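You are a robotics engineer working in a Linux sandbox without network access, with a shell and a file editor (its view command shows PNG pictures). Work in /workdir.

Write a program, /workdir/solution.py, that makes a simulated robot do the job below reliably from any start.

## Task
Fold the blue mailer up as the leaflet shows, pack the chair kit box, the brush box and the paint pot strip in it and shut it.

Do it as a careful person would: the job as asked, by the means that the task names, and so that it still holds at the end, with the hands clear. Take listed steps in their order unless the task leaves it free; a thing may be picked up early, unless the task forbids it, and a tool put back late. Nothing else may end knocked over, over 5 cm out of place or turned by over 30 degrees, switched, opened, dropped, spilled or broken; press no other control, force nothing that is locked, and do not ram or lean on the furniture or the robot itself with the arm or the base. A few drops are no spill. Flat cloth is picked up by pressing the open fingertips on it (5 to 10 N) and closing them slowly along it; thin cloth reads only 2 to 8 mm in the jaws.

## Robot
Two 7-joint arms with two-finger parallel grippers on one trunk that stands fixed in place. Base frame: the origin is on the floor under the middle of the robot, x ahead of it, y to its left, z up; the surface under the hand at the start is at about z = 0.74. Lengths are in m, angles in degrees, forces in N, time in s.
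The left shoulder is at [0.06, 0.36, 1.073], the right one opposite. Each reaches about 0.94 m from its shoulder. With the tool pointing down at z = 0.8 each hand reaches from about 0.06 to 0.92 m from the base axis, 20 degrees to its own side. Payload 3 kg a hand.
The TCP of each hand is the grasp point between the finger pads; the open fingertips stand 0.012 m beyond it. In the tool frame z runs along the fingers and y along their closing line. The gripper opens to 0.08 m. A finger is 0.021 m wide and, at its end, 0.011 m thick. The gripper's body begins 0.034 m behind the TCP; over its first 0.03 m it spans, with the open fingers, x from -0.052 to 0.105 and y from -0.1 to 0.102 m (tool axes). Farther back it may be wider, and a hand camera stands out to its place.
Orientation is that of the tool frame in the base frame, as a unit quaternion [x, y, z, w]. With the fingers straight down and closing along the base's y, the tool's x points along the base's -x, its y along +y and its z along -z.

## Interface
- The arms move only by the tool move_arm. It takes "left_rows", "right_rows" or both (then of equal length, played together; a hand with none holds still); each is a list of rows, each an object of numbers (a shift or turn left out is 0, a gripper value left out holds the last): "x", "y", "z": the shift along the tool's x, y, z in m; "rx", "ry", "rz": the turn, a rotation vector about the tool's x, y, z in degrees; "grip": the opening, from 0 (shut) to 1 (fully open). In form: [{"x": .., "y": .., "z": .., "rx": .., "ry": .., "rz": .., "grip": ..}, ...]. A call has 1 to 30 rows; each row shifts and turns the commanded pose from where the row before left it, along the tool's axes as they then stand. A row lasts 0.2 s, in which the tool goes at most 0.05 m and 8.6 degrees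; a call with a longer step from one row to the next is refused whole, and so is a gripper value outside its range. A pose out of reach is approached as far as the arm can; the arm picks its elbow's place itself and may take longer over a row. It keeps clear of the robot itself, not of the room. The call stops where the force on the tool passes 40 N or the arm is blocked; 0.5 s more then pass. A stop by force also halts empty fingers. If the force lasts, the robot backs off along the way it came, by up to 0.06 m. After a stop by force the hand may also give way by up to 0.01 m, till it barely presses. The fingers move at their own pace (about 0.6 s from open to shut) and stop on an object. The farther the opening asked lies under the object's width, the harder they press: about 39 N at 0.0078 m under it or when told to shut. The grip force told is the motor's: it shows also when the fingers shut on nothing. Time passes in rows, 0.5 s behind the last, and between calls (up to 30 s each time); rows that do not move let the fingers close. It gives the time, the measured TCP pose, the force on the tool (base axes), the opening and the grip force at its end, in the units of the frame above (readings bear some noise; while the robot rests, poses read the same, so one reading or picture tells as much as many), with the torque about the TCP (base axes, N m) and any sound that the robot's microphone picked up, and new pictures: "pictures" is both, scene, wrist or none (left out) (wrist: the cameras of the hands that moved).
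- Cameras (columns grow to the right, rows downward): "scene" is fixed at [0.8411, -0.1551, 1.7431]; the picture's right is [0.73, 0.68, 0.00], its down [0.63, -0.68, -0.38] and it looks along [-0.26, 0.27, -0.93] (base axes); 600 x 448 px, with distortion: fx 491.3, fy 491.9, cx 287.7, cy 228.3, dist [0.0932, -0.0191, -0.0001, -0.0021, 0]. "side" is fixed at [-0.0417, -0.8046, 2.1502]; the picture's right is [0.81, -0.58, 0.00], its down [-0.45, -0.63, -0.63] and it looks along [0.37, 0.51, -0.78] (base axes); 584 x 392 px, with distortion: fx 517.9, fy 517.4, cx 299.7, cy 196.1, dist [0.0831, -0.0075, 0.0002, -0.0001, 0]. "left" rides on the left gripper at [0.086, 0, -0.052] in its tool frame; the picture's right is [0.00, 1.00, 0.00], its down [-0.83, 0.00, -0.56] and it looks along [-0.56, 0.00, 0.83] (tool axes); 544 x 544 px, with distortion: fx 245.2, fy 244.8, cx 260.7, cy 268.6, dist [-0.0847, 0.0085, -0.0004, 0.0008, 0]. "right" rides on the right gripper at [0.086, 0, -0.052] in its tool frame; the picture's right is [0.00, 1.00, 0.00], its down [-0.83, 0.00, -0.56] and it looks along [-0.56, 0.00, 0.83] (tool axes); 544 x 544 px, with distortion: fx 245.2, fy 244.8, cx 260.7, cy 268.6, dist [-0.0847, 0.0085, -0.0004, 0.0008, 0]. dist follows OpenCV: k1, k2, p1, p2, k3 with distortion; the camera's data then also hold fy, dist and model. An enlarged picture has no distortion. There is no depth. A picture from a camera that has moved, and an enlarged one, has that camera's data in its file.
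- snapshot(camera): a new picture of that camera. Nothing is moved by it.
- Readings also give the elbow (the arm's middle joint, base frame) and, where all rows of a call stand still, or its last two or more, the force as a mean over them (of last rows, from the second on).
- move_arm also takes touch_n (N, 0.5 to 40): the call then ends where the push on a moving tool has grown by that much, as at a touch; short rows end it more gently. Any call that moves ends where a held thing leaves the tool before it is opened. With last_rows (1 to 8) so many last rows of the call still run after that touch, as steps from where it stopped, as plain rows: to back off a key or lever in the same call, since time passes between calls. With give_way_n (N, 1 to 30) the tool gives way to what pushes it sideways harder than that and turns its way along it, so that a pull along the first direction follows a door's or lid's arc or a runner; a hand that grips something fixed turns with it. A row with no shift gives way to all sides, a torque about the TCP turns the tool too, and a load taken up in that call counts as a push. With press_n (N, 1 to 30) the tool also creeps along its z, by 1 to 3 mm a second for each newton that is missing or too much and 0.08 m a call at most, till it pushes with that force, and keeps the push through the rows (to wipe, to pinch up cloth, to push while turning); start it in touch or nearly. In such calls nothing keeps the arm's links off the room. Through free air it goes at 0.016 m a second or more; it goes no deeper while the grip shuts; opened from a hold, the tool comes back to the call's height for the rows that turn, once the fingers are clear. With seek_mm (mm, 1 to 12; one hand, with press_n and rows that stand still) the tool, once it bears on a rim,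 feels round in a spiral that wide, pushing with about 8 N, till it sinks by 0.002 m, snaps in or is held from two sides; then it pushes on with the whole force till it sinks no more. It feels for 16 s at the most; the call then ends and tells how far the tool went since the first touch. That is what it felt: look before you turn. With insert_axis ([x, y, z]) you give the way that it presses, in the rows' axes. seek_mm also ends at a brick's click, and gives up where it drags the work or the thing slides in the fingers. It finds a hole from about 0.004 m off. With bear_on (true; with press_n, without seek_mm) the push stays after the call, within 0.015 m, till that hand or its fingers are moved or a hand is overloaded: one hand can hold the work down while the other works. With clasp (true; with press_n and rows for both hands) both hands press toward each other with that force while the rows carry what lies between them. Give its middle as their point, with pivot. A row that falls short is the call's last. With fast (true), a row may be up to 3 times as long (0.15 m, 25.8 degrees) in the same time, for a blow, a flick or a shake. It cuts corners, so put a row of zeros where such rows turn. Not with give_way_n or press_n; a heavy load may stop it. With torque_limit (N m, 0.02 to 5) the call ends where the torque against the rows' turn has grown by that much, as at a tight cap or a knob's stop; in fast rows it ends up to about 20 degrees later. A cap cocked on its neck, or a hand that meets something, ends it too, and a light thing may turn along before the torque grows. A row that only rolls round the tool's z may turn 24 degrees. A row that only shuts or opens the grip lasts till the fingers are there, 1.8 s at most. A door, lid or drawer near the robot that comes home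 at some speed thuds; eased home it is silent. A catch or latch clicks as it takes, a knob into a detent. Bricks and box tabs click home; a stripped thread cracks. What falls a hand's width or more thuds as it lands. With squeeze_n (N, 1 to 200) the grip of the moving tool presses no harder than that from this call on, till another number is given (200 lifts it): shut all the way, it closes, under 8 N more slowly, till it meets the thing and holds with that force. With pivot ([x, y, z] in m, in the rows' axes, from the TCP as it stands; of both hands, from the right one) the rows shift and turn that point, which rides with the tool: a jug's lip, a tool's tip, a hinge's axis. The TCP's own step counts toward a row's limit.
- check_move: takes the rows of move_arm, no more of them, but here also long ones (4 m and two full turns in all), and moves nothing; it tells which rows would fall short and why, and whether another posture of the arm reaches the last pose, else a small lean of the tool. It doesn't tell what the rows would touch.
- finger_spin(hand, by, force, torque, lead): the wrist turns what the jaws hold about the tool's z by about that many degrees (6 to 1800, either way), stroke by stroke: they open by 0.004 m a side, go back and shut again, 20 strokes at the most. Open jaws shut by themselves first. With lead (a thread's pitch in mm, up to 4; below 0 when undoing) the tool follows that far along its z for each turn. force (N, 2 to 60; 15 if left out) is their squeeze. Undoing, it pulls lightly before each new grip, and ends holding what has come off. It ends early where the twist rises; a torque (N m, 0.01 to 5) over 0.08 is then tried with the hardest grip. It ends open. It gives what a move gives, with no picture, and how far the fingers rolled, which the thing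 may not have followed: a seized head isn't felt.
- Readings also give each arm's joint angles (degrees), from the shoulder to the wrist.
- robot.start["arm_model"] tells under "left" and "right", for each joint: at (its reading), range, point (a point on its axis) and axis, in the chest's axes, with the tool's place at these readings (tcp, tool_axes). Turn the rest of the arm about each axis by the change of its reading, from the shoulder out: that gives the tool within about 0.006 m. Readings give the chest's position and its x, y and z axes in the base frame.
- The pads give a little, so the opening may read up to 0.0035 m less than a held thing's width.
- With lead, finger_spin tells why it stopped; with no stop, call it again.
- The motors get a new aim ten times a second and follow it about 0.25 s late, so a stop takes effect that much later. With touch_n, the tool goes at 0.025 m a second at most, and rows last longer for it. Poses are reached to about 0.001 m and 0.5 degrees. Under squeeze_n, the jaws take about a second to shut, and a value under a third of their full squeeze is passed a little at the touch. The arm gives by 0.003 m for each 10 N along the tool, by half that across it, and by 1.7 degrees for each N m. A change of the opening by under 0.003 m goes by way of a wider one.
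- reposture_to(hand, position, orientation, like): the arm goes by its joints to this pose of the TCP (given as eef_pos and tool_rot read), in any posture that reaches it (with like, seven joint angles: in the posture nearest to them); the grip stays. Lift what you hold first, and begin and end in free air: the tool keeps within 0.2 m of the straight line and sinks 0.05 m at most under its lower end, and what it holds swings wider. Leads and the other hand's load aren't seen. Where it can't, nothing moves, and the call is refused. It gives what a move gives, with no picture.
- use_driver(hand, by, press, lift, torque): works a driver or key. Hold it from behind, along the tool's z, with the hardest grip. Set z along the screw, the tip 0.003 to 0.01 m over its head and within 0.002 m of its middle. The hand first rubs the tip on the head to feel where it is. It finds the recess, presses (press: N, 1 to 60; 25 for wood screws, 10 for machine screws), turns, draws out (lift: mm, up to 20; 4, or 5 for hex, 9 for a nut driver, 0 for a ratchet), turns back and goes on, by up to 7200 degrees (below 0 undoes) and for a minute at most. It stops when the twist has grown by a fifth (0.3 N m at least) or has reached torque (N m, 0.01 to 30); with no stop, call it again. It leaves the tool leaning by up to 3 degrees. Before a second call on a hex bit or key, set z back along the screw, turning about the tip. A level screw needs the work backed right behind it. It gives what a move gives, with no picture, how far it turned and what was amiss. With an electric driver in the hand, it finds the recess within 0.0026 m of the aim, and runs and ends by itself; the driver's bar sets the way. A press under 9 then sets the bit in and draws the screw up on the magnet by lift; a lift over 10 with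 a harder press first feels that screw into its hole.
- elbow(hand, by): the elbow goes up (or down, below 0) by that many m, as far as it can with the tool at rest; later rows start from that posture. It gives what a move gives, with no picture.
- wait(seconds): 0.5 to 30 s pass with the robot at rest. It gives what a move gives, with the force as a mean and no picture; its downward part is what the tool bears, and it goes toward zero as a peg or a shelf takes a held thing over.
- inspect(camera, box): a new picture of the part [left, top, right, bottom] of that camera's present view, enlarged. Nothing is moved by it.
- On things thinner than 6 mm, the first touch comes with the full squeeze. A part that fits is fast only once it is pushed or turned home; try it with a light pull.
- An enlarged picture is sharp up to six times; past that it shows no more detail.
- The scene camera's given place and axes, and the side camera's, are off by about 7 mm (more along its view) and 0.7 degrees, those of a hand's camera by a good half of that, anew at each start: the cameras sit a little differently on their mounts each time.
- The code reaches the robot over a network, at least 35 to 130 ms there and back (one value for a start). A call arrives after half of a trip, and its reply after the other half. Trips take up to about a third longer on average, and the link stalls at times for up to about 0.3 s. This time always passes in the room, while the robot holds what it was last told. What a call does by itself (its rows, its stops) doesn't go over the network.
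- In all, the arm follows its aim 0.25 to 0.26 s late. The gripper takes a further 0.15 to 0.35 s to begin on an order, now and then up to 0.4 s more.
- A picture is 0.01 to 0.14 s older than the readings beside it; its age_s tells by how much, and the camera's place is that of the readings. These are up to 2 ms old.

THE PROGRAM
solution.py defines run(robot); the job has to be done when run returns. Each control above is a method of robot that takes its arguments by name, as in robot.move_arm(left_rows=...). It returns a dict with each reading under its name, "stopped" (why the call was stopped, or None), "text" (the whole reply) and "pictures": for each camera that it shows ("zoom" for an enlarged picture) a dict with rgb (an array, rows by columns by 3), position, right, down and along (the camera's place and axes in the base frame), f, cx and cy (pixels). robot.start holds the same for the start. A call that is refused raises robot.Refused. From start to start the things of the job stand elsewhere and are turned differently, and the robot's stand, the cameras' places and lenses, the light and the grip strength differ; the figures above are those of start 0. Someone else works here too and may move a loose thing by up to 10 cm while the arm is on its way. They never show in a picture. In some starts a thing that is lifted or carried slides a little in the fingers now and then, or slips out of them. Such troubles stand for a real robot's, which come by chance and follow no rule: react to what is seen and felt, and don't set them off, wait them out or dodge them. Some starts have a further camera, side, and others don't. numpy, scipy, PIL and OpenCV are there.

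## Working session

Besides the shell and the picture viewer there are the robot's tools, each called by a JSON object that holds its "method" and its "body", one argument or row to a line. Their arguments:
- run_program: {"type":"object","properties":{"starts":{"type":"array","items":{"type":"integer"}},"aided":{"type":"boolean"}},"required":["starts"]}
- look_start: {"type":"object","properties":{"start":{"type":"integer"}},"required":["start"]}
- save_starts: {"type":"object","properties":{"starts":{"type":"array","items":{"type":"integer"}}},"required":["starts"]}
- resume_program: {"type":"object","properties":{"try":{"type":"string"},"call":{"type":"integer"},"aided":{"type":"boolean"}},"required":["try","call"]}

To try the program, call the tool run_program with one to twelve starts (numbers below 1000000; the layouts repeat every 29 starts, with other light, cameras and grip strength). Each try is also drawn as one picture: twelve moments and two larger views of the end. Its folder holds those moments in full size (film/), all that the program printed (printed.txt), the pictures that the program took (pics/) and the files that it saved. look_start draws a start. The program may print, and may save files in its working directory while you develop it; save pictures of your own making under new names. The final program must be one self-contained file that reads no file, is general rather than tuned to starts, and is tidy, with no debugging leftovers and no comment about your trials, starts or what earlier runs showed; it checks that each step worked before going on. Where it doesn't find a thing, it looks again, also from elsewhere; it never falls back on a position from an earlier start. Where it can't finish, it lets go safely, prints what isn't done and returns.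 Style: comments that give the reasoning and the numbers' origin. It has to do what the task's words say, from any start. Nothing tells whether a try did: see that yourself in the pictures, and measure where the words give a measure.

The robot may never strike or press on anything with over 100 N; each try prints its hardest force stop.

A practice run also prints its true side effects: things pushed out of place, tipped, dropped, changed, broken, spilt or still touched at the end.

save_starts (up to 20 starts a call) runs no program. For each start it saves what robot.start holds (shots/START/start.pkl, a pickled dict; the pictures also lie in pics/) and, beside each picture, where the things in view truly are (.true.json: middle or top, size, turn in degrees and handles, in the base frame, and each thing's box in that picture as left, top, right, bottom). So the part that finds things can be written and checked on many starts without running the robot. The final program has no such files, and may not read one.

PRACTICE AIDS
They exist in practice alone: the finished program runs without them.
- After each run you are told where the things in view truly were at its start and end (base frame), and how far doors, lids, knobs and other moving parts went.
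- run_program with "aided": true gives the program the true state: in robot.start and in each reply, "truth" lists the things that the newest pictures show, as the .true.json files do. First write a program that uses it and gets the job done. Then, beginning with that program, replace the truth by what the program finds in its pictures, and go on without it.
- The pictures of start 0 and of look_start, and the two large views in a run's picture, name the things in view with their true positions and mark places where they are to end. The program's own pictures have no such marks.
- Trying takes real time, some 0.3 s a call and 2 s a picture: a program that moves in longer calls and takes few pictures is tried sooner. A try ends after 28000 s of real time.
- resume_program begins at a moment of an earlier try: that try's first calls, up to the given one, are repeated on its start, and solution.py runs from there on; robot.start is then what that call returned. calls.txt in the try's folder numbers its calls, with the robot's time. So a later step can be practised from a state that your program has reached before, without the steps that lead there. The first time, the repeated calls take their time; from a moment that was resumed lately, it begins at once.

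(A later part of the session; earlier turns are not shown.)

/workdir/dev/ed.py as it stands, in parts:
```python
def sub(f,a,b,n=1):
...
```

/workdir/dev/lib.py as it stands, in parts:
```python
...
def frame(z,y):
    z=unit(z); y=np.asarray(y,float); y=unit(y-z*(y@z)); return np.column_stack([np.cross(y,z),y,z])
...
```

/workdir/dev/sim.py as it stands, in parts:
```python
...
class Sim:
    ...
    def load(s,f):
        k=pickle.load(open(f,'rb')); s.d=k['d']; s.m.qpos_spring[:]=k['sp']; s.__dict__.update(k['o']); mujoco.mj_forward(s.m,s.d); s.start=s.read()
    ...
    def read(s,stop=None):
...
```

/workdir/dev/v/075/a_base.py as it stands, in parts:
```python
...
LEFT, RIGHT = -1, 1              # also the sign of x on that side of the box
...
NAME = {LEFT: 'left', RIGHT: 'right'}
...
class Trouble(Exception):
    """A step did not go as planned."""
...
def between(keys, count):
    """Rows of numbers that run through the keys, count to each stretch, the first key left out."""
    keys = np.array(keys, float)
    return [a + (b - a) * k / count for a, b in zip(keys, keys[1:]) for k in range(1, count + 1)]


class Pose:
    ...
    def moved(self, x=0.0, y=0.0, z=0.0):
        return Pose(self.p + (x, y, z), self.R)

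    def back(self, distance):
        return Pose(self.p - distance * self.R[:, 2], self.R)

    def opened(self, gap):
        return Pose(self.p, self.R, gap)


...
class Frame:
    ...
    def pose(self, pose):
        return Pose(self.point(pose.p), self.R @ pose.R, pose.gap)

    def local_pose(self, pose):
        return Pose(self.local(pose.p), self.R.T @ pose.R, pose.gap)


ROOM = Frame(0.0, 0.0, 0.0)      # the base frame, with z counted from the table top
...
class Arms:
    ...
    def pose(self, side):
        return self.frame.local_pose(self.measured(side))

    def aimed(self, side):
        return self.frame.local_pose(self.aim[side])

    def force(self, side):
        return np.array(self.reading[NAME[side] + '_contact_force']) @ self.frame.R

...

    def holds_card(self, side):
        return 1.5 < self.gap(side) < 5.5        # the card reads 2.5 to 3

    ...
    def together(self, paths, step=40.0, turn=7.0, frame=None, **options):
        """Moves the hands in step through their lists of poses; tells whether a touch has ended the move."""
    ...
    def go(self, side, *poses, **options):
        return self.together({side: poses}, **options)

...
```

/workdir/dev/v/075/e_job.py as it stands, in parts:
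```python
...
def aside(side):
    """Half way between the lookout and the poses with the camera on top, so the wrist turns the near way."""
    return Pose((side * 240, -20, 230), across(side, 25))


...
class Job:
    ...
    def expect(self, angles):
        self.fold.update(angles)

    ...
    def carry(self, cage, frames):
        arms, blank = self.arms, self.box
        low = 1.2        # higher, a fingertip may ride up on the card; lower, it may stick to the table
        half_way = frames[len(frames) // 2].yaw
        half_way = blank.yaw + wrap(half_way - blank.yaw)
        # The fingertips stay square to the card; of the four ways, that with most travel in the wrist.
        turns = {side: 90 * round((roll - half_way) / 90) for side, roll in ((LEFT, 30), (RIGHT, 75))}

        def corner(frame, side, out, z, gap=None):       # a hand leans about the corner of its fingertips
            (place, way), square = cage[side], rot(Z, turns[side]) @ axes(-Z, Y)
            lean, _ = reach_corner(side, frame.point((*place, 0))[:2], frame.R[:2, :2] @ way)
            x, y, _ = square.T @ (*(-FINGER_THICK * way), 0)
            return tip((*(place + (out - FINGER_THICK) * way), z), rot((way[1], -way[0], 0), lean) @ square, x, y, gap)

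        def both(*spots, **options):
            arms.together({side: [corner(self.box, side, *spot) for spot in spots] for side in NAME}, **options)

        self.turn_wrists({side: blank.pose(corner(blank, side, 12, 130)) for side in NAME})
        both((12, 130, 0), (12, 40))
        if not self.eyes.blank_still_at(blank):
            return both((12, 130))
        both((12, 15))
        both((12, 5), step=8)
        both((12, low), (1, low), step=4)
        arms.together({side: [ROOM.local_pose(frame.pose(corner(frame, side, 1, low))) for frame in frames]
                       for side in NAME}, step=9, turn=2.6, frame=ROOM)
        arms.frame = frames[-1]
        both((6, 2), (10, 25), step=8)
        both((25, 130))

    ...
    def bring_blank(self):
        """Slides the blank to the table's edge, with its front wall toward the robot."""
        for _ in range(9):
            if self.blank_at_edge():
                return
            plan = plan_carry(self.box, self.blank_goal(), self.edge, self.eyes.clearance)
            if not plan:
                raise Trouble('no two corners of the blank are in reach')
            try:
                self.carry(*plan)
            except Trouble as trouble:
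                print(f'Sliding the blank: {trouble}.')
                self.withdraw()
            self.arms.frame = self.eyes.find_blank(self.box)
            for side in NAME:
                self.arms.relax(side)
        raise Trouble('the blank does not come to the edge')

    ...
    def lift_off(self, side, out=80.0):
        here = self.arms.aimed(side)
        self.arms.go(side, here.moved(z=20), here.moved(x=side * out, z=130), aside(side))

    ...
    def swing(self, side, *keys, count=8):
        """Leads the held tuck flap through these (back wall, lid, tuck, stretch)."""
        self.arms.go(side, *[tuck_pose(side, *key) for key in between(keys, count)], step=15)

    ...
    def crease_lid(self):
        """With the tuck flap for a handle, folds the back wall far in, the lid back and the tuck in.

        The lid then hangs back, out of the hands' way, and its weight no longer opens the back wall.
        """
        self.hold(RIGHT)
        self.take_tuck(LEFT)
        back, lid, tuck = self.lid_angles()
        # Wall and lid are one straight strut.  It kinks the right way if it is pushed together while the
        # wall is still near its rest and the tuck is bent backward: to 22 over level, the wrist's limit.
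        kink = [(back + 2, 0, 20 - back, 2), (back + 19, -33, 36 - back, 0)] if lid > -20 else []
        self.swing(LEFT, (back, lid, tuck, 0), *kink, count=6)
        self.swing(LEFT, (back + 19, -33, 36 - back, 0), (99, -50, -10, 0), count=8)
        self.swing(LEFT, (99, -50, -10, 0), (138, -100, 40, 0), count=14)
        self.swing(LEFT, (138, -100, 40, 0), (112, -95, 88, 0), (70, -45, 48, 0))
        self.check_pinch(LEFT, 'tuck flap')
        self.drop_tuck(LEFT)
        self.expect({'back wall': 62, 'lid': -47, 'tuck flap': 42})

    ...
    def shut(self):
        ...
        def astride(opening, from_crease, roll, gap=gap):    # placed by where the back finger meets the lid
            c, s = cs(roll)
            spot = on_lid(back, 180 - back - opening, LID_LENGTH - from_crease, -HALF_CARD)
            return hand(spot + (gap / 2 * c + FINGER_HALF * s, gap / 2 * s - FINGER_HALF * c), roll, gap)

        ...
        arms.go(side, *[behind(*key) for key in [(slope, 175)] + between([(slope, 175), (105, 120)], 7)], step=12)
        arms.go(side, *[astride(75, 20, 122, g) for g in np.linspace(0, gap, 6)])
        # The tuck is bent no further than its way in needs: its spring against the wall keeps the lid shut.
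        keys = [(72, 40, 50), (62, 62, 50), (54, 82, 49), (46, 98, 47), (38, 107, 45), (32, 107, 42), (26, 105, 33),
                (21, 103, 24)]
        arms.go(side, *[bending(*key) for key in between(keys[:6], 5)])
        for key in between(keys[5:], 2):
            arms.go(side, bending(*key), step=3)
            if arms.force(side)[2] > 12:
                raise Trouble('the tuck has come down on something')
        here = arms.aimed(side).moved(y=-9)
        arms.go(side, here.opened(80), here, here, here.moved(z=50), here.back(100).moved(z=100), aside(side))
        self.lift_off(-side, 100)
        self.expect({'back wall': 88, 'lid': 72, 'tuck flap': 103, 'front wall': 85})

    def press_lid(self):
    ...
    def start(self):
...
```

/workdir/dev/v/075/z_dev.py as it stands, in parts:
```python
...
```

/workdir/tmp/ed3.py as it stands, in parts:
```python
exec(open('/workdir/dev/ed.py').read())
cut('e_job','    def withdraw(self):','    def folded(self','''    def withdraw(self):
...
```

```bash
cd /workdir; cat dev/src/c_spy.py dev/src/z_dev.py dev/sm dev/src/m.py; cat dev/src/c_vision.py
```

```text
_Eyes=Eyes
def _short(n): return ''.join(w[0] for w in n.split()).upper()
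class Eyes(_Eyes):
    def __init__(s,arms): _Eyes.__init__(s,arms); s.T={}; s.now={}
    def shoot(s,sides):
        a=s.arms; pics={}; T={}; real=a.call
        def call(control,**kw):
            r=real(control,**kw); T.update(things(r)); pics[{'left':LEFT,'right':RIGHT}[kw['camera']]]=r['pictures'][kw['camera']]; return r
        a.call=call
        try: vs=_Eyes.shoot(s,sides)
        finally: del a.call
        s.T.update(T); s.now=T; f=sys._getframe(1); L=f.f_locals
        more=((L['box'].x,L['box'].y,L['box'].yaw),[dict(x) for x in L['folds']],L['loose']) if f.f_code.co_name=='fit_box' else ()
        dump(f.f_code.co_name,dict(pics=pics,truth=T,reading={k:v for k,v in a.reading.items() if k.startswith(('left_','right_'))},more=more,mounts=dict(s.mounts),white=dict(s.white)))
        return vs
    def survey(s):
        r=_Eyes.survey(s); print('SURVEY edge %.0f at %.0f %.0f %.0f'%(r[0],r[1].x,r[1].y,r[1].yaw),'board %.0f %.0f %.0f'%(s.board.x,s.board.y,s.board.yaw)); return r
    def blank_still_at(s,B):
        r=_Eyes.blank_still_at(s,B)
        if not r: print('  !! blank not still')
        return r
    def fit_box(s,sides,box,folds,loose):
        t=time.process_time(); r=_Eyes.fit_box(s,sides,box,folds,loose); t=time.process_time()-t
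        if not r: print('  !! FIT none %.0fs'%t); return r
        m=s.now.get('blue mailer'); o='FIT %.0fs %.0f %.0f %.1f'%(t,r[0].x,r[0].y,r[0].yaw); bad=False
        if m: e=np.array([r[0].x-1000*m['centre'][0],r[0].y-1000*m['centre'][1],wrap(r[0].yaw-m['yaw'])]); o+=f' err {e}'; bad=abs(e).max()>3.5
        for n,a in r[1].items():
            t=s.now.get('blue mailer '+n); o+=f' {_short(n)}={a:.0f}'+(f"({t['now']:.0f})" if t else '')
            if t and abs(t['now']-a)>10 and 'top' not in n and 'inner' not in n: bad=True
        print(('  !! ' if bad else '')+o); return r
    def match_thing(s,*a):
        r=_Eyes.match_thing(s,*a); s.score=r[0]; return r
    def find_thing(s,views,name,near,within,top,*a):
        r=_Eyes.find_thing(s,views,name,near,within,top,*a); t=s.now.get(name); o=f'THING {sys._getframe(1).f_code.co_name} {name} {s.score:.2f}'
        if r and t: o+=f" err {-r.local(1000*np.array(t['centre']))[:2]} {(r.yaw-t['yaw']+90)%180-90:.0f} z{top-(1000*t['centre'][2]-732):.0f}"
        if t: o+=f" inbox {s.arms.frame.local(1000*np.array(t['centre']))} {wrap(t['yaw']-s.arms.frame.yaw):.0f} tilt {t['tilt']}"
        print(o+('' if r else ' NONE')); return r

# ---- development wrapper
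import pickle, sys, builtins, traceback, os, time
np.set_printoptions(precision=1, suppress=True, linewidth=160)
REAL = 'S' not in globals() and 'Sim' not in globals()
_LOG = open('log.txt', 'w') if REAL else sys.stdout
def print(*a): builtins.print(*(('  !! SAID',) if sys._getframe(1).f_code.co_name in ('do','bring_blank','close','pack','work') else ()),*a, file=_LOG, flush=True)
EDGES={(0.581, 0.227): 400, (0.521, 0.128): 350, (0.526, 0.245): 400, (0.542, 0.123): 450, (0.549, 0.13): 400, (0.578, 0.139): 450, (0.583, 0.299): 400, (0.52, 0.065): 400, (0.461, 0.179): 350, (0.628, 0.235): 500, (0.528, 0.199): 400, (0.726, 0.341): 500, (0.711, 0.182): 450, (0.499, 0.171): 400, (0.608, 0.362): 450, (0.586, 0.059): 450, (0.524, 0.085): 400, (0.55, 0.222): 350, (0.619, 0.184): 450, (0.53, 0.23): 400, (0.672, 0.232): 450, (0.45, 0.166): 350, (0.531, 0.167): 400, (0.553, 0.151): 400, (0.649, 0.098): 400, (0.596, 0.073): 450, (0.544, 0.089): 450, (0.776, 0.199): 550, (0.635, 0.223): 450}
def things(r):
    t=r.get('truth',[])
    if isinstance(t,dict): t=t.get('things',t)
    return {x['name']:x for x in t}
def angles(t):
    o=' '.join(''.join(w[0] for w in n.split()[2:]).upper()+f"={x['now']:.0f}" for n,x in sorted(t.items()) if 'now' in x and abs(x['now'])>2.5)
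    if 'blue mailer' in t: m=t['blue mailer']; o+=f" | {m['centre'][0]*1000:.0f} {m['centre'][1]*1000:.0f} {m['yaw']}"+(f" tilt {m['tilt']}" if m['tilt']>1 else '')
    return o
_N=[0]
def dump(tag,o):
    _N[0]+=1
    for p in o['pics'].values(): p=dict(p)
    pickle.dump(o,open(f'look{_N[0]:03d}_{tag}.pkl','wb'))
    print(f'LOOK {_N[0]} {tag}:',angles(o['truth']))
_call=Arms.call; _C=[0]
def call(s,control,**kw):
    if REAL and _J: _ST[_C[0]]=pickle.dumps(enc(_J[0])); pickle.dump((_C[0],_ST[_C[0]]),_SF); _SF.flush()
    _C[0]+=1
    f=sys._getframe(1); chain=[]
    while f:
        if isinstance(f.f_locals.get('self'),Job) and f.f_code.co_name[0]!='<': chain.append(f'{f.f_code.co_name}')
        f=f.f_back
    r=_call(s,control,**kw)
    if control!='snapshot':
        o=f"#{_C[0]} {chain[0] if chain else ''}"
        for k in NAME:
            n=NAME[k]
            if n+'_rows' in kw or kw.get('hand')==n: o+=f" {n[0].upper()}{np.round(s.pose(k).p,1).tolist()} F{np.round(s.force(k)).astype(int).tolist()} g{s.gap(k):.1f} q{np.round(r[n+'_joint angles']).astype(int).tolist()}".replace(', ',',')
        print(o)
        x=' | '.join(l for l in r['text'].split('\n') if l and not (control=='elbow' and 'out of reach' in l) and not l.startswith(('time','left_','right_','chest','left joints allow','right joints allow','stops so far')))
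        if x: print('  !!',x[:400])
        if not REAL: print('       ',s.robot.report())
    return r
Arms.call=call
_refine=Arms.refine; _ERR=[]
def refine(s,side):
    _ERR.append((_C[0],side,*(s.measured(side).p-s.aim[side].p),s.doubt[side])); _refine(s,side)
Arms.refine=refine
_J=[]; _ST={}; _SF=open('states.pkl','wb') if REAL else None
SKIP=('robot','reading','views','T','now','card','distances')
def enc(o,top=None):
    if type(o).__name__ in('Job','Arms','Eyes','Pose','Frame','Pinch','Card'):
        return ('__o',type(o).__name__,{k:enc(v) for k,v in o.__dict__.items() if k not in SKIP and not callable(v) and not(k=='arms' and type(o).__name__!='Job')})
    if isinstance(o,dict): return {k:enc(v) for k,v in o.items()}
    if type(o) in(list,tuple): return type(o)(enc(v) for v in o)
    return o
def dec(o,into=None):
    if type(o) is tuple and len(o)==3 and isinstance(o[0],str) and o[0]=='__o':
        n=into if into is not None else object.__new__(globals()[o[1]])
        for k,v in o[2].items(): setattr(n,k,dec(v,getattr(n,k,None) if k in('arms','eyes') else None))
        return n
    if isinstance(o,dict): return {k:dec(v) for k,v in o.items()}
    if type(o) in(list,tuple): return type(o)(dec(v) for v in o)
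    return o
def restore(job,run,n):
    f=open(f'/workdir/runs/{run}/states.pkl','rb')
    while True:
        k,b=pickle.load(f)
        if k==n:
            dec(pickle.loads(b),job); _C[0]=n; p=f'/workdir/runs/{run}/dist.pkl'
            job.eyes.distances=pickle.load(open(p,'rb')) if os.path.exists(p) else [np.full((len(Eyes.XS),len(Eyes.YS)),500.0)]*2
            _N[0]=n; return
def see(job,tag='',cam='side'):
    r=job.arms.call('snapshot',camera=cam); print('SEE',tag,angles(things(r)))
def run(robot):
    job=Job(robot); _J.append(job)
    try: MAIN(job)
    except Exception:
        e=sys.exc_info(); print('FAIL',repr(e[1]),[(f.name,f.lineno) for f in traceback.extract_tb(e[2])][2:])
    pickle.dump((_C[0],pickle.dumps(enc(job))),_SF); _SF.flush()
    pickle.dump(job.eyes.distances,open('dist.pkl','wb'))
    print('END',angles(things(robot.snapshot(camera='scene')))); np.save('err.npy',np.array(_ERR))
def MAIN(job): job.work()
#!/bin/bash
# summary of the runs with this number prefix
for d in /workdir/runs/$1_*; do echo "== $(basename $d)"; grep -E "!!|FAIL|END|${2:-NOTHING}" $d/log.txt | sed -E 's/ [A-Z]+=-?[01]( |$)/ /g; s/ \(the readings are.*one//; s/approached as far as the arm can//' | cut -c1-${3:-230}; done
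def MAIN(job):
    restore(job,'072_start54',304)
    arms=job.arms; side=LEFT; gap=62
    def hand(yz, roll, gap, x=50.0):
        return tip((side * x, *yz), level_hand(side, roll - 90), gap=gap)
    def astride(opening, from_crease, roll, gap=gap):    # placed by where the back finger meets the lid
        c, s = cs(roll)
        spot = on_lid(83, 180 - 83 - opening, LID_LENGTH - from_crease, -HALF_CARD)
        return hand(spot + (gap / 2 * c + FINGER_HALF * s, gap / 2 * s - FINGER_HALF * c), roll, gap)
    def bending(opening, tuck, down_tuck):       # the front finger meets the tuck that far from its crease
        corner = HALF_CARD * np.tan(np.radians(tuck / 2))
        c, s = cs(tuck)
        skew = np.degrees(np.arcsin((down_tuck + corner) * s / gap))
        return astride(opening, gap * cs(skew)[0] - (down_tuck + corner) * c - corner, 180 - opening + skew)
    keys = [(72, 40, 50), (62, 62, 50), (54, 82, 49), (46, 98, 47), (38, 107, 45), (32, 107, 42), (26, 105, 33), (21, 103, 24)]
    see(job,0,'right')
    for k in range(7):
        arms.go(side, *[bending(*key) for key in between(keys[k:k+2], 5)]); see(job,keys[k+1],'right')
    arms.go(side, astride(21, 40, 182), step=5); see(job,'rel','right')
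    arms.go(side, *[astride(*key, 182) for key in between([(21, 40), (1, 30)], 10)]); see(job,'low','right')
    arms.press(side, 6); see(job,'pressed','right')
    here = arms.aimed(side)
    arms.go(side, here.moved(z=50), here.back(100).moved(z=100), aside(side)); see(job,'off','right')
    job.lift_off(-side, 100); job.look(); job.arms.call('wait',seconds=10); job.look(); job.press_lid(); job.look(); see(job,'','scene')


# ------------------------------------------------------------------------------------ seeing

CAMERA_AT, CAMERA_ALONG = np.array([86.0, 0.0, -52.0]), unit((-0.563, 0.0, 0.826))     # in the tool frame
SIZE = 680           # of a picture once its lens distortion is taken out
BLUE = 0.22          # (b - r) / (b + r) is about 0.45 on the card and under 0.1 on table, board and hands


def camera_pose(eye, target):
    """The hand's pose for a level picture from the eye toward the target, the fingers hanging down."""
    along = unit(target - eye)
    R = axes(along, np.cross(Z, along)) @ axes(CAMERA_ALONG, Y).T
    return Pose(eye - R @ CAMERA_AT, R)


def viewpoint(side, target, azimuth, distance, height):
    """A camera pose round the target, drawn toward the shoulder as far as the arm's reach needs."""
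    for pull in range(0, 400, 15):
        eye = target + (*(distance * np.array(cs(azimuth))), height)
        eye[:2] += pull * unit(SHOULDER[side] - eye[:2])
        pose = camera_pose(eye, target + 0.25 * height * Z)
        if np.linalg.norm(pose.back(WRIST).p[:2] - SHOULDER[side]) < REACH - 40:
            break
    return pose


def arm_balls(arms, side, own):
    """Balls (x, y, z, radius) that cover the fingers, and of the other arm all up to its elbow."""
    hand, gap = arms.measured(side), arms.gap(side)
    balls = [(0, way * (gap / 2 + y), z, r) for way in (-1, 1) for y, z, r in ((5, 3, 15), (9, -12, 15), (15, -27, 17))]
    if not own:
        balls += [(0, y, -62, 42) for y in (-70, -35, 0, 35, 70)] + [(0, 0, z, 58) for z in (-95, -145, -200)]
        balls += [(60, 0, -80, 30), (95, 0, -62, 30)]
    balls = [(*(hand.p + hand.R @ ball[:3]), ball[3]) for ball in balls]
    elbow = 1000 * np.array(arms.reading[NAME[side] + '_elbow'])
    return balls + ([] if own else [(*p, 80) for p in np.linspace(hand.back(WRIST).p, elbow, 7)])


def sample(image, pixels, border=0.0):
    return ndimage.map_coordinates(image, [pixels[..., 1], pixels[..., 0]], order=1, cval=border)


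class View:
    """A hand camera's picture, straightened and with the table's colour taken for white."""

    def __init__(self, picture, side, mounts, balls):
        self.side, self.mounts, self.f = side, mounts, picture['f']
        self.given = 1000 * np.array(picture['position']), np.array([picture[k] for k in ('right', 'down', 'along')])
        lens = np.array([[self.f, 0, picture['cx']], [0, picture.get('fy', self.f), picture['cy']], [0, 0, 1]])
        plain = np.array([[self.f, 0, SIZE / 2], [0, self.f, SIZE / 2], [0, 0, 1]])
        maps = cv2.initUndistortRectifyMap(lens, np.array(picture.get('dist', [0.0] * 5)), None, plain,
                                           (SIZE, SIZE), cv2.CV_32FC1)
        rgb = np.asarray(picture['rgb'], np.float32)
        seen = cv2.erode(cv2.remap(np.ones(rgb.shape[:2], np.uint8), *maps, cv2.INTER_NEAREST), np.ones((7, 7)))
        seen[int(SIZE / 2 + 0.68 * self.f):] = 0         # the hand's own body
        for *centre, radius in balls:
            p = self.local(np.array(centre))
            if p[2] > max(0.5 * radius, 0.4 * np.linalg.norm(p)):
                cv2.circle(seen, tuple(map(int, self.project(np.array(centre)))),
                           int(self.f * radius * np.linalg.norm(p) / p[2] ** 2), 0, -1)
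        self.seen = seen.astype(np.float32)
        rgb = cv2.GaussianBlur(cv2.remap(rgb, *maps, cv2.INTER_CUBIC), (0, 0), 0.6).clip(0)
        pixels = rgb[seen > 0]
        pixels = pixels[(pixels.max(1) < 250) & (pixels.min(1) > 0.7 * pixels.max(1))]
        self.white = np.median(pixels[pixels.min(1) >= np.median(pixels.min(1))], axis=0)
        self.rgb = rgb / self.white
        self.chroma = self.rgb[..., 2] - self.rgb[..., 0]
        self.blue = self.chroma / (self.rgb[..., 2] + self.rgb[..., 0] + 0.06)

    def coloured(self, colour, white, glare):
        """1 where the picture has this colour, and glare where it is too bright to tell.

        A close view shows no table, so the camera's colour of the table is given.
        """
        cast = self.white / white
        hsv = cv2.cvtColor((self.rgb * cast / cast.mean()).astype(np.float32), cv2.COLOR_RGB2HSV)
        hsv[..., 0] = (hsv[..., 0] + 60) % 360 - 60
        within = ((hsv >= COLOURS[colour][0]) & (hsv <= COLOURS[colour][1])).all(2)
        return np.maximum(within, glare * ((self.rgb * self.white).max(2) > 245)).astype(np.float32)

    def camera(self, mount=None):
        """Place and axes (as rows), put right by the error of the mount: a shift and a turn."""
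        mount = self.mounts[self.side] if mount is None else mount
        place, rows = self.given
        return place + mount[:3] @ rows, cv2.Rodrigues(np.radians(mount[3:]))[0] @ rows

    def local(self, points, mount=None):
        place, rows = self.camera(mount)
        return (points - place) @ rows.T

    def project(self, points, mount=None):
        p = self.local(points, mount)
        return SIZE / 2 + self.f * p[..., :2] / np.maximum(p[..., 2:], 1.0)

    def flatten(self, image, xs, ys, z):
        """The image laid out on the level z over the table, x down the rows and y along them."""
        pixels = self.project(np.stack(np.meshgrid(xs, ys, [TABLE + z], indexing='ij'), -1)[:, :, 0])
        return cv2.remap(image, pixels.clip(-9, 2 * SIZE).astype(np.float32), None, cv2.INTER_LINEAR)


class Card:
    """The jointed model of the mailer.  A state is (x, y, yaw) and then each crease's angle."""

    def __init__(self):
        self.names = list(PANELS)
        self.corners = np.zeros((len(PANELS), 10, 3))
        self.walls = np.zeros((len(PANELS), 10, 3))      # each outline as half planes
        rim = []
        for k, (_, _, _, outline) in enumerate(PANELS.values()):
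            outline = np.array(outline, float)
            self.corners[k, :, :2] = outline[np.minimum(np.arange(10), len(outline) - 1)]
            for j, (a, b) in enumerate(zip(outline, np.roll(outline, -1, axis=0))):
                out = unit((b[1] - a[1], a[0] - b[0]))
                out *= np.sign(out @ (a - outline.mean(0)))
                self.walls[k, j] = (*out, -out @ a)
                count = max(1, round(np.linalg.norm(b - a) / 6))
                rim += [(k, *(a + (b - a) * (i + 0.5) / count), 0, *out, 0) for i in range(count)]
        rim = np.array(rim)
        rim = rim[~((abs(rim[:, 1]) < 16) & (rim[:, 2] < -110))]         # the thumb notch
        self.owner, self.rim, self.out = rim[:, 0].astype(int), rim[:, 1:4], rim[:, 4:]
        beyond = np.c_[(self.rim + 0.8 * self.out)[:, :2], np.ones(len(rim))]
        self.creased = ((self.walls @ beyond.T).max(1) <= 0).any(0)
        self.rim += self.creased[:, None] * self.out     # a fold bulges past its crease

    def panels(self, state):
        """Axes and origin of the flat blank's frame as each panel carries it."""
        Rs, origins = [rot(Z, state[2])], [np.array([state[0], state[1], TABLE + HALF_CARD])]
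        for (parent, way, crease, _), angle in zip(list(PANELS.values())[1:], state[3:]):
            R, origin = Rs[self.names.index(parent)], origins[self.names.index(parent)]
            Rs.append(R @ cv2.Rodrigues(np.radians(angle) * np.array([way[1], -way[0], 0.0]))[0])
            origins.append(origin + (R - Rs[-1]) @ (crease * way))
        return np.array(Rs), np.array(origins)

    def points(self, panels, which, local):
        Rs, origins = panels
        return np.einsum('nij,nj->ni', Rs[self.owner[which]], local) + origins[self.owner[which]]

    def crossings(self, panels, eye, points):
        """For each panel and point, the share of the way at which the line of sight meets the panel."""
        Rs, origins = panels
        start, way = np.einsum('kij,ki->kj', Rs, eye - origins), (points - eye) @ Rs
        share = -start[:, None, 2] / (way[..., 2] + 1e-9)
        spot = start[:, None] + share[..., None] * way
        spot[..., 2] = 1
        return np.where(((spot @ self.walls.transpose(0, 2, 1)).max(2) <= 0) & (share > 0), share, np.inf)

    def edges(self, view, state):
        """Rim points where blue should end in this view: at a brown cut edge, or before the background.

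        Gives their numbers, their places on the panels, their pixels and the way out of the blue.
        """
        panels, eye, every = self.panels(state), view.camera()[0], np.arange(len(self.rim))
        Rs = panels[0][self.owner]
        to_eye = np.einsum('nij,ni->nj', Rs, eye - self.points(panels, every, self.rim))
        distance = np.linalg.norm(to_eye, axis=1)
        facing, cut = to_eye[:, 2] / distance, (to_eye * self.out).sum(1) / distance
        local = self.rim + np.sign(facing)[:, None] * HALF_CARD * Z
        points, past = self.points(panels, every, local), self.points(panels, every, local + 3 * self.out)
        before, behind = self.crossings(panels, eye, points), self.crossings(panels, eye, past)
        before = np.minimum(before, self.crossings(panels, eye, self.points(panels, every, local - 5 * self.out)))
        before[self.owner, every] = behind[self.owner, every] = np.inf
        pixels = view.project(points)
        along = view.project(self.points(panels, every, local + np.cross(self.out, Z))) - pixels
        way = along[:, ::-1] * (1, -1) / (np.linalg.norm(along, axis=1)[:, None] + 1e-9)
        way *= np.sign(((view.project(past) - pixels) * way).sum(1))[:, None]
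        good = (before.min(0) > 1 - 1 / distance) & (abs(facing) > 0.12) & (sample(view.seen, pixels) > 0.99)
        good &= np.isinf(behind.min(0)) | (~self.creased & (cut > 0.3) & (behind.min(0) > 1 + 4 / distance))
        return every[good], local[good], pixels[good], way[good]

    def cover(self, view, state):
        """The pixels that the card covers."""
        Rs, origins = self.panels(state)
        mask = np.zeros((SIZE, SIZE), np.uint8)
        for outline in view.project(self.corners @ Rs.transpose(0, 2, 1) + origins[:, None]):
            cv2.fillConvexPoly(mask, (outline.clip(-4000, 4000) * 8).astype(np.int32), 1, shift=3)
        return mask > 0


def find_edges(view, pixels, way, band):
    """How far along each way the blue ends, within the band; and whether it does."""
    steps = np.arange(-band - 2, band + 2.1, 0.5)
    line = pixels[:, None] + steps[:, None] * way[:, None]
    chroma, blue, seen = (sample(image, line) for image in (view.chroma, view.blue, view.seen))
    drop = (chroma[:, 2:-6] - chroma[:, 6:-2]) / np.maximum(chroma[:, :-8], 0.08)
    fall = chroma[:, 2:-6] - chroma[:, 6:-2]
    peak = (fall >= chroma[:, 1:-7] - chroma[:, 5:-3]) & (fall > chroma[:, 3:-5] - chroma[:, 7:-1])
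    edge = peak & (drop > 0.25) & (blue[:, :-8] > BLUE) & (seen[:, 8:] > 0.99)
    edge &= np.minimum(blue[:, 6:-2], blue[:, 8:]) < 0.7 * blue[:, :-8]
    nearest = np.where(edge, abs(steps[4:-4]), np.inf).argmin(1)
    rows = np.arange(len(pixels))
    a, b, c = (chroma[rows, nearest + 2 + k] - chroma[rows, nearest + 6 + k] for k in (-1, 0, 1))
    return steps[4 + nearest] + np.clip(0.25 * (c - a) / np.maximum(2 * b - a - c, 1e-9), -0.5, 0.5), edge.any(1)
```

```bash
cd /workdir; grep -n -A14 "take_tuck" runs/075_start56/log.txt | cut -c1-200 | head -70; grep -n -E "swing|take_tuck" runs/075_start40/log.txt | head -8 | cut -c1-200
```

```text
128:#138 take_tuck L[-162.6,161.6,251.9] F[1,0,0] g80.1 q[-12,56,-1,67,83,102,98]
129:#139 take_tuck L[-62.5,191.9,163.0] F[0,1,0] g80.1 q[-5,71,3,54,84,93,98]
130:#140 take_tuck L[-62.6,191.7,163.0] F[1,0,-1] g2.3 q[-5,70,3,54,84,93,98]
131-#141 swing L[-60.2,199.7,153.4] F[-3,2,0] g2.4 q[-2,75,-2,47,89,95,119]
132-  !! left hand out of reach, approached as far as the arm can: row 6 (row 6: joint 7 at its end (1 is at the shoulder); short by 0.004 m and 4.0 degrees)
133-  !! SAID Trying to crease the lid: a pose was out of reach.
134-#142 withdraw L[-59.1,200.0,152.5] F[0,0,-1] g32.4 q[-2,74,-2,48,89,94,119]
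135-#143 withdraw L[-81.7,199.1,153.4] F[0,0,0] g32.4 q[-4,75,-2,48,89,96,119]
136-  !! left hand out of reach, approached as far as the arm can: row 2 (row 2: joint 7 at its end (1 is at the shoulder); short by 0.013 m and 0.0 degrees)
137-#144 let_go R[61.4,-78.0,53.9] F[-2,1,6] g2.5 q[48,38,-7,112,-50,17,1]
138-#145 let_go R[61.3,-78.2,53.8] F[0,0,0] g32.3 q[48,38,-7,112,-51,17,2]
139-#146 let_go R[143.4,-18.6,291.5] F[0,0,0] g32.3 q[17,12,16,113,8,40,-35]
140-#147 withdraw R[143.7,-18.5,291.7] F[1,0,0] g32.3 q[17,12,16,113,8,40,-35]
141-#148 do L[-238.8,-21.6,230.6] F[0,0,0] g32.4 q[16,10,-25,122,35,58,-31] R[240.6,-20.3,229.4] F[-1,0,0] g32.3 q[11,12,11,122,33,41,-2]
142-#149 look L[-139.0,-21.5,294.0] F[0,0,1] g80.0 q[22,-1,-16,128,20,46,-72] R[138.4,-22.2,295.3] F[-1,0,-1] g79.4 q[17,12,16,114,7,40,-34]
143-LOOK 19 fit_box: TF=-4 | 623 135 -91.0
144-FIT 3s 624 134 -91.0 err [ 0.5 -0.8 -0. ] FW=44 BW=48 L=1(-1) TF=-6(-4)
--
170:#177 take_tuck L[-164.1,158.5,246.7] F[-1,1,-1] g79.9 q[-12,58,0,64,80,103,99]
171:#178 take_tuck L[-58.9,194.9,158.6] F[-1,1,0] g79.9 q[-4,71,2,53,86,92,103]
172:#179 take_tuck L[-58.2,195.4,159.6] F[1,-1,0] g2.4 q[-4,71,2,53,87,92,103]
173-#180 swing L[-60.2,204.2,151.1] F[1,1,0] g2.4 q[-2,76,-2,46,90,93,118]
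174-  !! left hand out of reach, approached as far as the arm can: row 5 (row 5: joint 7 at its end (1 is at the shoulder); short by 0.003 m and 3.0 degrees)
175-  !! SAID Trying to crease the lid: a pose was out of reach.
176-#181 withdraw L[-60.6,203.4,151.2] F[0,0,0] g32.2 q[-2,76,-2,46,90,94,119]
177-#182 withdraw L[-72.5,204.3,152.6] F[1,1,0] g32.2 q[-3,76,-2,45,90,94,119]
178-  !! left hand out of reach, approached as far as the arm can: row 1 (row 1: joint 7 at its end (1 is at the shoulder); short by 0.006 m and 0.0 degrees)
179-#183 let_go R[59.9,-58.2,57.7] F[-1,0,4] g2.5 q[10,45,31,114,17,4,-79]
180-#184 let_go R[60.0,-58.1,57.7] F[1,0,0] g31.4 q[10,45,31,114,17,5,-79]
181-#185 let_go R[141.2,-23.0,293.6] F[1,1,-1] g31.4 q[15,13,18,112,8,41,-37]
182-#186 withdraw R[141.0,-23.0,293.1] F[0,-1,1] g31.4 q[15,13,18,112,8,41,-37]
183-#187 do L[-238.1,-22.2,227.8] F[0,0,0] g32.2 q[17,10,-25,123,35,58,-30] R[239.8,-19.7,230.4] F[-1,0,0] g31.4 q[9,13,12,120,31,42,-2]
184-#188 look L[-141.9,-22.0,295.2] F[0,-2,0] g79.6 q[23,-1,-17,128,20,45,-70] R[138.8,-21.7,295.0] F[0,1,-1] g80.1 q[15,14,18,112,6,41,-36]
185-LOOK 21 fit_box: LFE=-7 RFE=-7 | 626 134 -90.0
186-FIT 3s 627 133 -90.2 err [ 0.9 -0.8 -0.2] FW=83 BW=46 L=1(-2) TF=-6
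--
193:#197 take_tuck L[-163.4,163.1,241.5] F[0,1,0] g79.6 q[-6,60,-10,62,88,107,102]
194:#198 take_tuck L[-60.0,202.3,150.6] F[0,0,-1] g79.6 q[-2,76,-4,46,92,94,108]
195:#199 take_tuck L[-60.7,202.1,150.9] F[0,0,-1] g2.1 q[-2,76,-4,46,92,94,108]
196-#200 swing L[-60.6,207.7,149.7] F[1,1,1] g2.1 q[-2,79,-4,41,92,94,119]
197-  !! left hand out of reach, approached as far as the arm can: row 4 (row 4: joint 7 at its end (1 is at the shoulder); short by 0.003 m and 3.0 degrees)
198-  !! SAID Trying to crease the lid: a pose was out of reach.
199-#201 withdraw L[-60.6,207.6,149.9] F[0,0,0] g32.1 q[-2,79,-4,41,92,94,119]
200-#202 withdraw L[-79.8,207.2,150.5] F[0,1,0] g32.1 q[-3,78,-4,42,92,95,118]
201-  !! left hand out of reach, approached as far as the arm can: row 2 (row 2: joint 7 at its end (1 is at the shoulder); short by 0.015 m and 0.0 degrees)
202-#203 let_go R[59.1,-59.2,55.9] F[-1,0,2] g2.5 q[11,45,30,113,19,5,-80]
203-#204 let_go R[59.2,-59.3,55.9] F[0,0,0] g31.8 q[11,45,30,113,19,5,-81]
204-#205 let_go R[140.0,-21.8,295.5] F[1,1,0] g31.8 q[16,13,17,112,8,41,-36]
205-#206 withdraw R[140.0,-21.7,295.5] F[0,-1,0] g31.8 q[16,13,17,112,8,41,-36]
206-#207 do L[-239.5,-20.0,228.9] F[0,0,0] g32.1 q[21,11,-30,122,36,58,-31] R[241.4,-20.8,228.3] F[0,0,1] g31.8 q[9,13,12,120,32,42,-3]
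207-#208 look L[-141.0,-22.7,294.6] F[0,0,0] g79.8 q[27,-1,-21,128,19,45,-70] R[140.7,-21.3,295.4] F[0,1,-1] g79.8 q[15,13,17,112,8,41,-36]
208-LOOK 22 fit_box: LFE=-7 RFE=-7 | 625 133 -90.0
209-FIT 3s 626 132 -90.2 err [ 1.2 -0.6 -0.2] FW=83 BW=44 L=1(-1) TF=-6
76:#82 take_tuck L[-160.8,161.4,252.5] F[0,0,0] g79.9 q[-18,51,-4,76,80,109,93]
77:#83 take_tuck L[-61.4,192.3,163.2] F[0,0,-1] g79.9 q[-10,61,-2,71,83,100,90]
78:#84 take_tuck L[-61.1,192.2,163.4] F[1,1,0] g2.1 q[-10,61,-2,71,83,100,90]
79:#85 swing L[-61.4,205.5,143.4] F[-3,10,9] g2.1 q[-10,66,-1,64,83,100,117]
80:#86 swing L[-61.4,144.7,175.8] F[-2,4,7] g2.1 q[-10,51,-3,87,82,100,93]
81:#87 swing L[-60.5,91.3,156.7] F[-3,2,6] g2.1 q[-10,46,-4,99,80,100,46]
82:#88 swing L[-60.2,178.3,151.6] F[-1,0,0] g2.1 q[-11,60,-1,75,82,99,62]
157:#160 take_tuck L[-148.2,200.5,169.6] F[1,0,0] g80.1 q[-22,57,2,76,78,100,76]
```

```bash
cd /workdir; grep -n -E " shut| press_lid|LOOK.*T[F]?=|FIT" runs/075_start53/log.txt | tail -50 | cut -c1-210; grep -n -E " shut| press_lid" runs/075_start54/log.txt | cut -c1-200
```

```text
311:FIT 0s 503 127 -90.8 err [-0.6 -2.8 -0.8] FW=83(90) BW=81(83) L=-62(-62) TF=45
317:LOOK 28 is_packed: BW=83 FW=89 LIW=92 LLW=94 LWT=87 L=-66 RFE=89 RIW=96 RLW=93 ROW=90 RWT=84 | 502 130 -91.0
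320:LOOK 29 search: BW=83 FW=89 LBE=89 LFE=89 LIW=92 LLW=94 LOW=90 LWT=87 L=-66 TF=42 | 502 130 -91.0
323:LOOK 30 close_in: FW=89 LBE=89 LFE=89 LIW=92 LLW=94 LOW=90 LWT=87 L=-66 TF=42 | 502 130 -91.0
327:LOOK 31 close_in: FW=89 LBE=89 LFE=89 LIW=92 LLW=94 LOW=90 LWT=87 L=-66 TF=42 | 502 130 -91.0
335:LOOK 32 put_in: BW=83 FW=89 LWT=87 L=-66 RBE=89 RFE=89 RIW=96 RLW=93 ROW=90 RWT=84 | 502 130 -91.0
337:LOOK 33 fit_box: BW=83 FW=89 LWT=87 L=-66 RBE=89 RFE=89 RIW=96 RLW=93 ROW=90 RWT=84 | 502 130 -91.0
338:FIT 0s 501 127 -91.3 err [-1.2 -2.7 -0.3] FW=83(89) BW=80(83) L=-65(-66) TF=45
344:LOOK 34 is_packed: BW=83 FW=89 LIW=92 LLW=94 LWT=87 L=-66 RFE=89 RIW=96 RLW=93 ROW=90 RWT=84 | 502 130 -91.0
347:LOOK 35 search: BW=83 FW=89 LBE=89 LFE=89 LIW=92 LLW=94 LOW=90 LWT=87 L=-66 TF=42 | 502 130 -91.0
350:LOOK 36 close_in: LFE=89 LIW=92 LLW=94 LOW=90 LWT=87 RBE=89 RLW=93 ROW=90 RWT=84 | 502 130 -91.0
353:LOOK 37 close_in: LFE=89 LIW=92 LLW=94 LOW=90 LWT=87 RBE=89 RLW=93 ROW=90 RWT=84 | 502 130 -91.0
360:LOOK 38 put_in: BW=83 FW=89 LWT=87 L=-66 RBE=89 RFE=89 RIW=96 RLW=93 ROW=90 RWT=84 | 502 130 -91.0
362:LOOK 39 fit_box: BW=83 FW=89 LWT=87 L=-66 RBE=89 RFE=89 RIW=96 RLW=93 ROW=90 RWT=84 | 502 130 -91.0
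363:FIT 0s 501 127 -91.2 err [-1.2 -2.6 -0.2] FW=83(89) BW=80(83) L=-65(-66) TF=45
369:LOOK 40 is_packed: BW=83 FW=89 LIW=92 LLW=94 LWT=87 L=-66 RFE=89 RIW=96 RLW=93 ROW=90 RWT=84 | 502 130 -91.0
374:LOOK 41 fit_box: LBE=89 LFE=89 LIW=92 LLW=94 LOW=90 LWT=87 RFE=89 RIW=96 RLW=93 ROW=90 RWT=84 | 502 130 -91.0
375:FIT 0s 502 128 -90.4 err [ 0.2 -1.6  0.6] FW=83 BW=83 L=-67 TF=46
380:#347 shut L[-141.6,140.3,70.7] F[0,0,0] g0.0 q[1,56,-15,97,88,105,26]
381:#348 shut L[-63.1,141.0,71.2] F[-1,1,-1] g0.0 q[6,54,-12,100,93,99,26]
382:#349 shut L[-61.3,51.2,147.0] F[0,1,0] g0.0 q[8,34,-13,125,90,98,82]
383:#350 shut L[-62.1,33.7,177.5] F[0,1,1] g61.9 q[10,28,-15,130,89,98,81]
384:#351 shut L[-62.2,-8.7,97.0] F[-1,-2,2] g62.3 q[9,37,-14,131,89,99,2]
385:#352 shut L[-62.1,-8.3,96.9] F[-1,-3,7] g62.9 q[8,37,-14,131,89,99,3]
386:#353 shut L[-61.4,-8.0,95.4] F[-1,-3,7] g62.3 q[8,38,-13,131,89,99,4]
387:#354 shut L[-61.7,-7.9,95.0] F[1,-4,9] g62.3 q[8,38,-13,130,89,99,6]
388:#355 shut L[-61.7,-7.0,95.2] F[-1,-3,12] g62.6 q[8,38,-13,130,89,98,8]
389:#356 shut L[-240.0,-19.7,229.7] F[1,1,-1] g80.0 q[11,-10,-20,146,28,51,-28]
392:LOOK 42 fit_box: LFE=89 LIW=93 LLW=94 LOW=90 LWT=87 L=19 RIW=96 RLW=92 ROW=90 RWT=83 TF=62 | 501 133 -90.0
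393:FIT 2s 500 132 -89.7 err [-1.1 -1.4  0.3] FW=85 BW=87 L=17(19) TF=58(62)
398:#365 shut L[-115.6,71.2,151.3] F[-1,-1,1] g0.0 q[1,36,-13,120,84,101,24]
399:#366 shut L[-61.5,70.7,151.7] F[-1,0,0] g0.0 q[4,34,-10,122,89,96,24]
400:#367 shut L[-61.3,51.1,145.6] F[1,1,0] g0.0 q[5,34,-10,125,89,97,82]
401:#368 shut L[-61.8,29.7,178.0] F[0,1,0] g61.9 q[5,26,-11,131,88,96,80]
402:#369 shut L[-62.1,-13.0,97.9] F[1,-3,3] g62.6 q[4,36,-10,133,88,96,1]
403:#370 shut L[-62.1,-12.3,96.8] F[0,-3,6] g62.3 q[4,36,-10,132,88,96,2]
404:#371 shut L[-62.0,-11.9,95.5] F[2,-3,6] g62.3 q[4,37,-10,132,88,96,4]
405:#372 shut L[-62.1,-11.0,94.5] F[0,0,4] g61.9 q[4,37,-10,132,88,96,6]
406:#373 shut L[-62.2,-11.0,93.7] F[0,-2,4] g61.9 q[4,37,-10,132,88,96,8]
407:#374 shut L[-239.6,-19.7,229.3] F[-1,0,1] g79.9 q[6,-11,-16,147,28,51,-28]
410:LOOK 43 fit_box: LIW=93 LLW=94 LOW=90 LWT=86 L=76 RFE=89 RIW=91 RLW=92 ROW=90 RWT=88 TF=95 | 500 133 -89.0
411:FIT 2s 500 131 -89.3 err [-0.2 -1.6 -0.3] FW=85 BW=84 L=75(76) TF=98(95)
412:#379 press_lid L[-2.4,-16.2,128.8] F[0,-1,0] g0.1 q[-21,13,46,144,0,23,25]
413:#380 press_lid L[-1.8,-29.6,81.7] F[1,1,1] g0.1 q[-13,19,36,146,-8,15,31]
414:#381 press_lid L[-2.5,-23.9,114.8] F[0,1,0] g0.1 q[-19,14,44,146,-2,20,26]
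415:#382 press_lid L[-1.2,-30.5,81.8] F[0,0,-1] g0.1 q[-12,19,36,146,-8,15,30]
416:#383 press_lid L[-2.2,-30.6,183.9] F[0,1,0] g0.1 q[-26,-2,54,146,20,32,13]
419:LOOK 44 fit_box: LFE=89 LIW=93 LLW=94 LOW=90 LWT=86 L=97 RFE=89 RIW=91 RLW=92 ROW=90 RWT=88 | 499 133 -89.0
420:FIT 1s 499 132 -89.1 err [ 0.  -1.3 -0.1] FW=85 BW=85 L=93(97) TF=91
421:  !! SAID The mailer is folded, packed and shut.
343:#310 shut L[-141.6,139.7,69.7] F[0,0,0] g0.0 q[-6,57,-6,94,84,99,29]
344:#311 shut L[-61.2,140.6,70.2] F[0,0,0] g0.0 q[-2,55,-1,96,88,92,28]
345:#312 shut L[-61.7,50.8,146.5] F[0,2,0] g0.0 q[-1,35,-2,122,88,92,84]
346:#313 shut L[-62.0,33.5,176.8] F[-1,1,0] g62.3 q[-1,29,-2,127,88,92,82]
347:#314 shut L[-62.2,-8.2,96.6] F[-1,-2,2] g62.8 q[-2,38,-2,128,87,92,4]
348:#315 shut L[-62.4,-7.4,96.4] F[-1,-2,5] g57.1 q[-2,38,-2,128,87,92,5]
349:#316 shut L[-62.0,-7.6,95.6] F[0,-2,6] g62.1 q[-2,38,-2,128,87,92,7]
350:#317 shut L[-62.1,-7.1,94.9] F[0,-2,7] g62.1 q[-2,38,-2,128,87,92,9]
351:#318 shut L[-62.0,-7.3,94.2] F[-1,-3,8] g62.4 q[-2,38,-2,128,87,92,10]
352:#319 shut L[-240.3,-19.6,230.6] F[0,0,0] g80.0 q[2,-7,-9,143,31,51,-29]
357:#324 press_lid L[-2.1,-15.4,128.0] F[0,1,0] g0.1 q[-1,13,27,140,7,24,20]
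358:#325 press_lid L[-3.0,-30.6,82.0] F[0,-1,1] g0.1 q[2,19,24,142,4,16,22]
359:#326 press_lid L[-2.2,-23.2,114.3] F[0,-1,0] g0.1 q[0,14,27,141,7,22,20]
360:#327 press_lid L[-1.5,-30.2,82.1] F[1,1,1] g0.1 q[2,19,24,142,4,16,22]
362:#328 press_lid L[-3.2,-30.0,182.5] F[0,1,0] g0.1 q[-2,3,30,142,15,32,15]
366:  !! SAID The mailer is folded, packed and shut.
```

```bash
cd /workdir; cat dev/ed.py; python3 - <<'E'
exec(open('/workdir/dev/ed.py').read())
f='e_job.py'
sub(f,"low = 1.2        # higher","low = 1.5        # higher")
sub(f,"""        both((12, 5), step=8)
        both((12, low), (1, low), step=4)
        arms.together({side: [ROOM.local_pose(frame.pose(corner(frame, side, 1, low))) for frame in frames]
                       for side in NAME}, step=9, turn=2.6, frame=ROOM)
""","""        both((12, 5), step=8)
        slide = {side: [ROOM.local_pose(frame.pose(corner(frame, side, 1, low))) for frame in frames] for side in NAME}
        if (both((12, low), (1, low), step=4, touch_n=16)
                or arms.together(slide, step=9, turn=2.6, frame=ROOM, touch_n=16)):
            raise Trouble('a fingertip has caught')
""")
sub(f,"""            arms.together({side: [corner(self.box, side, *spot) for spot in spots] for side in NAME}, **options)
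""","""            return arms.together({side: [corner(self.box, side, *spot) for spot in spots] for side in NAME}, **options)
""")
sub(f,"""        for _ in range(9):
            if self.blank_at_edge""","""        for _ in range(12):
            if self.blank_at_edge""")
sub(f,"""        # wall is still near its rest and the tuck is bent backward: to 22 over level, the wrist's limit.
        kink = [(back + 2, 0, 20 - back, 2), (back + 19, -33, 36 - back, 0)] if lid > -20 else []
        self.swing(LEFT, (back, lid, tuck, 0), *kink, count=6)
        self.swing(LEFT, (back + 19, -33, 36 - back, 0), (99, -50, -10, 0), count=8)
""","""        # wall is still near its rest and the tuck is bent backward: to 22 over level, if the wrist goes so far.
        slope = max(22, back + lid + tuck - (self.arms.roll_left(LEFT) - 2.5) / 1.15)
        kinked = (back + 19, -33, slope + 14 - back, 0)
        keys = [(back + 2, 0, slope - 2 - back, 2), kinked] if lid > -20 else [kinked]
        self.swing(LEFT, (back, lid, tuck, 0), *keys, count=6)
        self.swing(LEFT, kinked, (99, -50, -10, 0), count=8)
""")
sub('a_base.py',"""    def holds_card(self, side):""","""    def spare_roll(self, side):
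        \"\"\"How far the wrist's last joint is from its upper end.\"\"\"
        return self.robot.start['arm_model'][NAME[side]]['range'][6][1] - self.reading[NAME[side] + '_joint angles'][6]

    def holds_card(self, side):""")
sub(f,"roll_left","spare_roll")
sub(f,"""            if arms.force(side)[2] > 12:
                raise Trouble('the tuck has come down on something')
        here = arms.aimed(side).moved(y=-9)
        arms.go(side, here.opened(80), here, here, here.moved(z=50), here.back(100).moved(z=100), aside(side))
        self.lift_off(-side, 100)
        self.expect({'back wall': 88, 'lid': 72, 'tuck flap': 103, 'front wall': 85})
""","""            if arms.force(side)[2] > 20:         # the tuck's way in takes up to 12 N
                raise Trouble('the tuck has come down on something')
        # The front finger lets go; the back one stays where it is on the lid and takes it on down.
        down = between([(21, 183, gap), (18, 177, 80), (7, 177, 80)], 6)
        arms.go(side, *[astride(opening, 60.5, roll, width) for opening, roll, width in down], touch_n=18)
        here = arms.aimed(side)
        arms.go(side, here.moved(z=25), step=8)
        arms.go(side, here.moved(z=60), here.back(100).moved(z=110), aside(side))
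        self.lift_off(-side, 100)
        self.expect({'back wall': 88, 'lid': 80, 'tuck flap': 95, 'front wall': 85})
""")
E
python3 - <<'E'
import pickle,glob
s=pickle.load(open(sorted(glob.glob('/workdir/shots/*/start.pkl'))[0],'rb'))
print(s['arm_model']['left'].keys() if isinstance(s['arm_model']['left'],dict) else s['arm_model']['left']); print(s['arm_model']['left']['range'])
E
dev/build vision
```

```text
def sub(f,a,b,n=1):
    f='/workdir/dev/src/'+f.replace('.py','')+'.py'; s=open(f).read(); assert s.count(a)>=1,(f,a); open(f,'w').write(s.replace(a,b) if n==0 else s.replace(a,b,n))
def cut(f,a,b,new):
    f='/workdir/dev/src/'+f.replace('.py','')+'.py'; s=open(f).read(); i=s.index(a); j=s.index(b,i) if b else len(s); open(f,'w').write(s[:i]+new+s[j:])
dict_keys(['at', 'range', 'point', 'axis', 'slides', 'tcp', 'tool_axes'])
[[-164.0, 164.0], [-99.0, 99.0], [-164.0, 164.0], [6.0, 174.0], [-164.0, 164.0], [-33.0, 179.0], [-209.0, 119.0]]
```

```bash
cd /workdir; mkdir -p dev/v/076; cp dev/src/*.py dev/v/076/; df -h /workdir | tail -1; du -sh runs
```

```text
/dev/vda        252G  2.7G   79G   4% /
1.2G	runs
```

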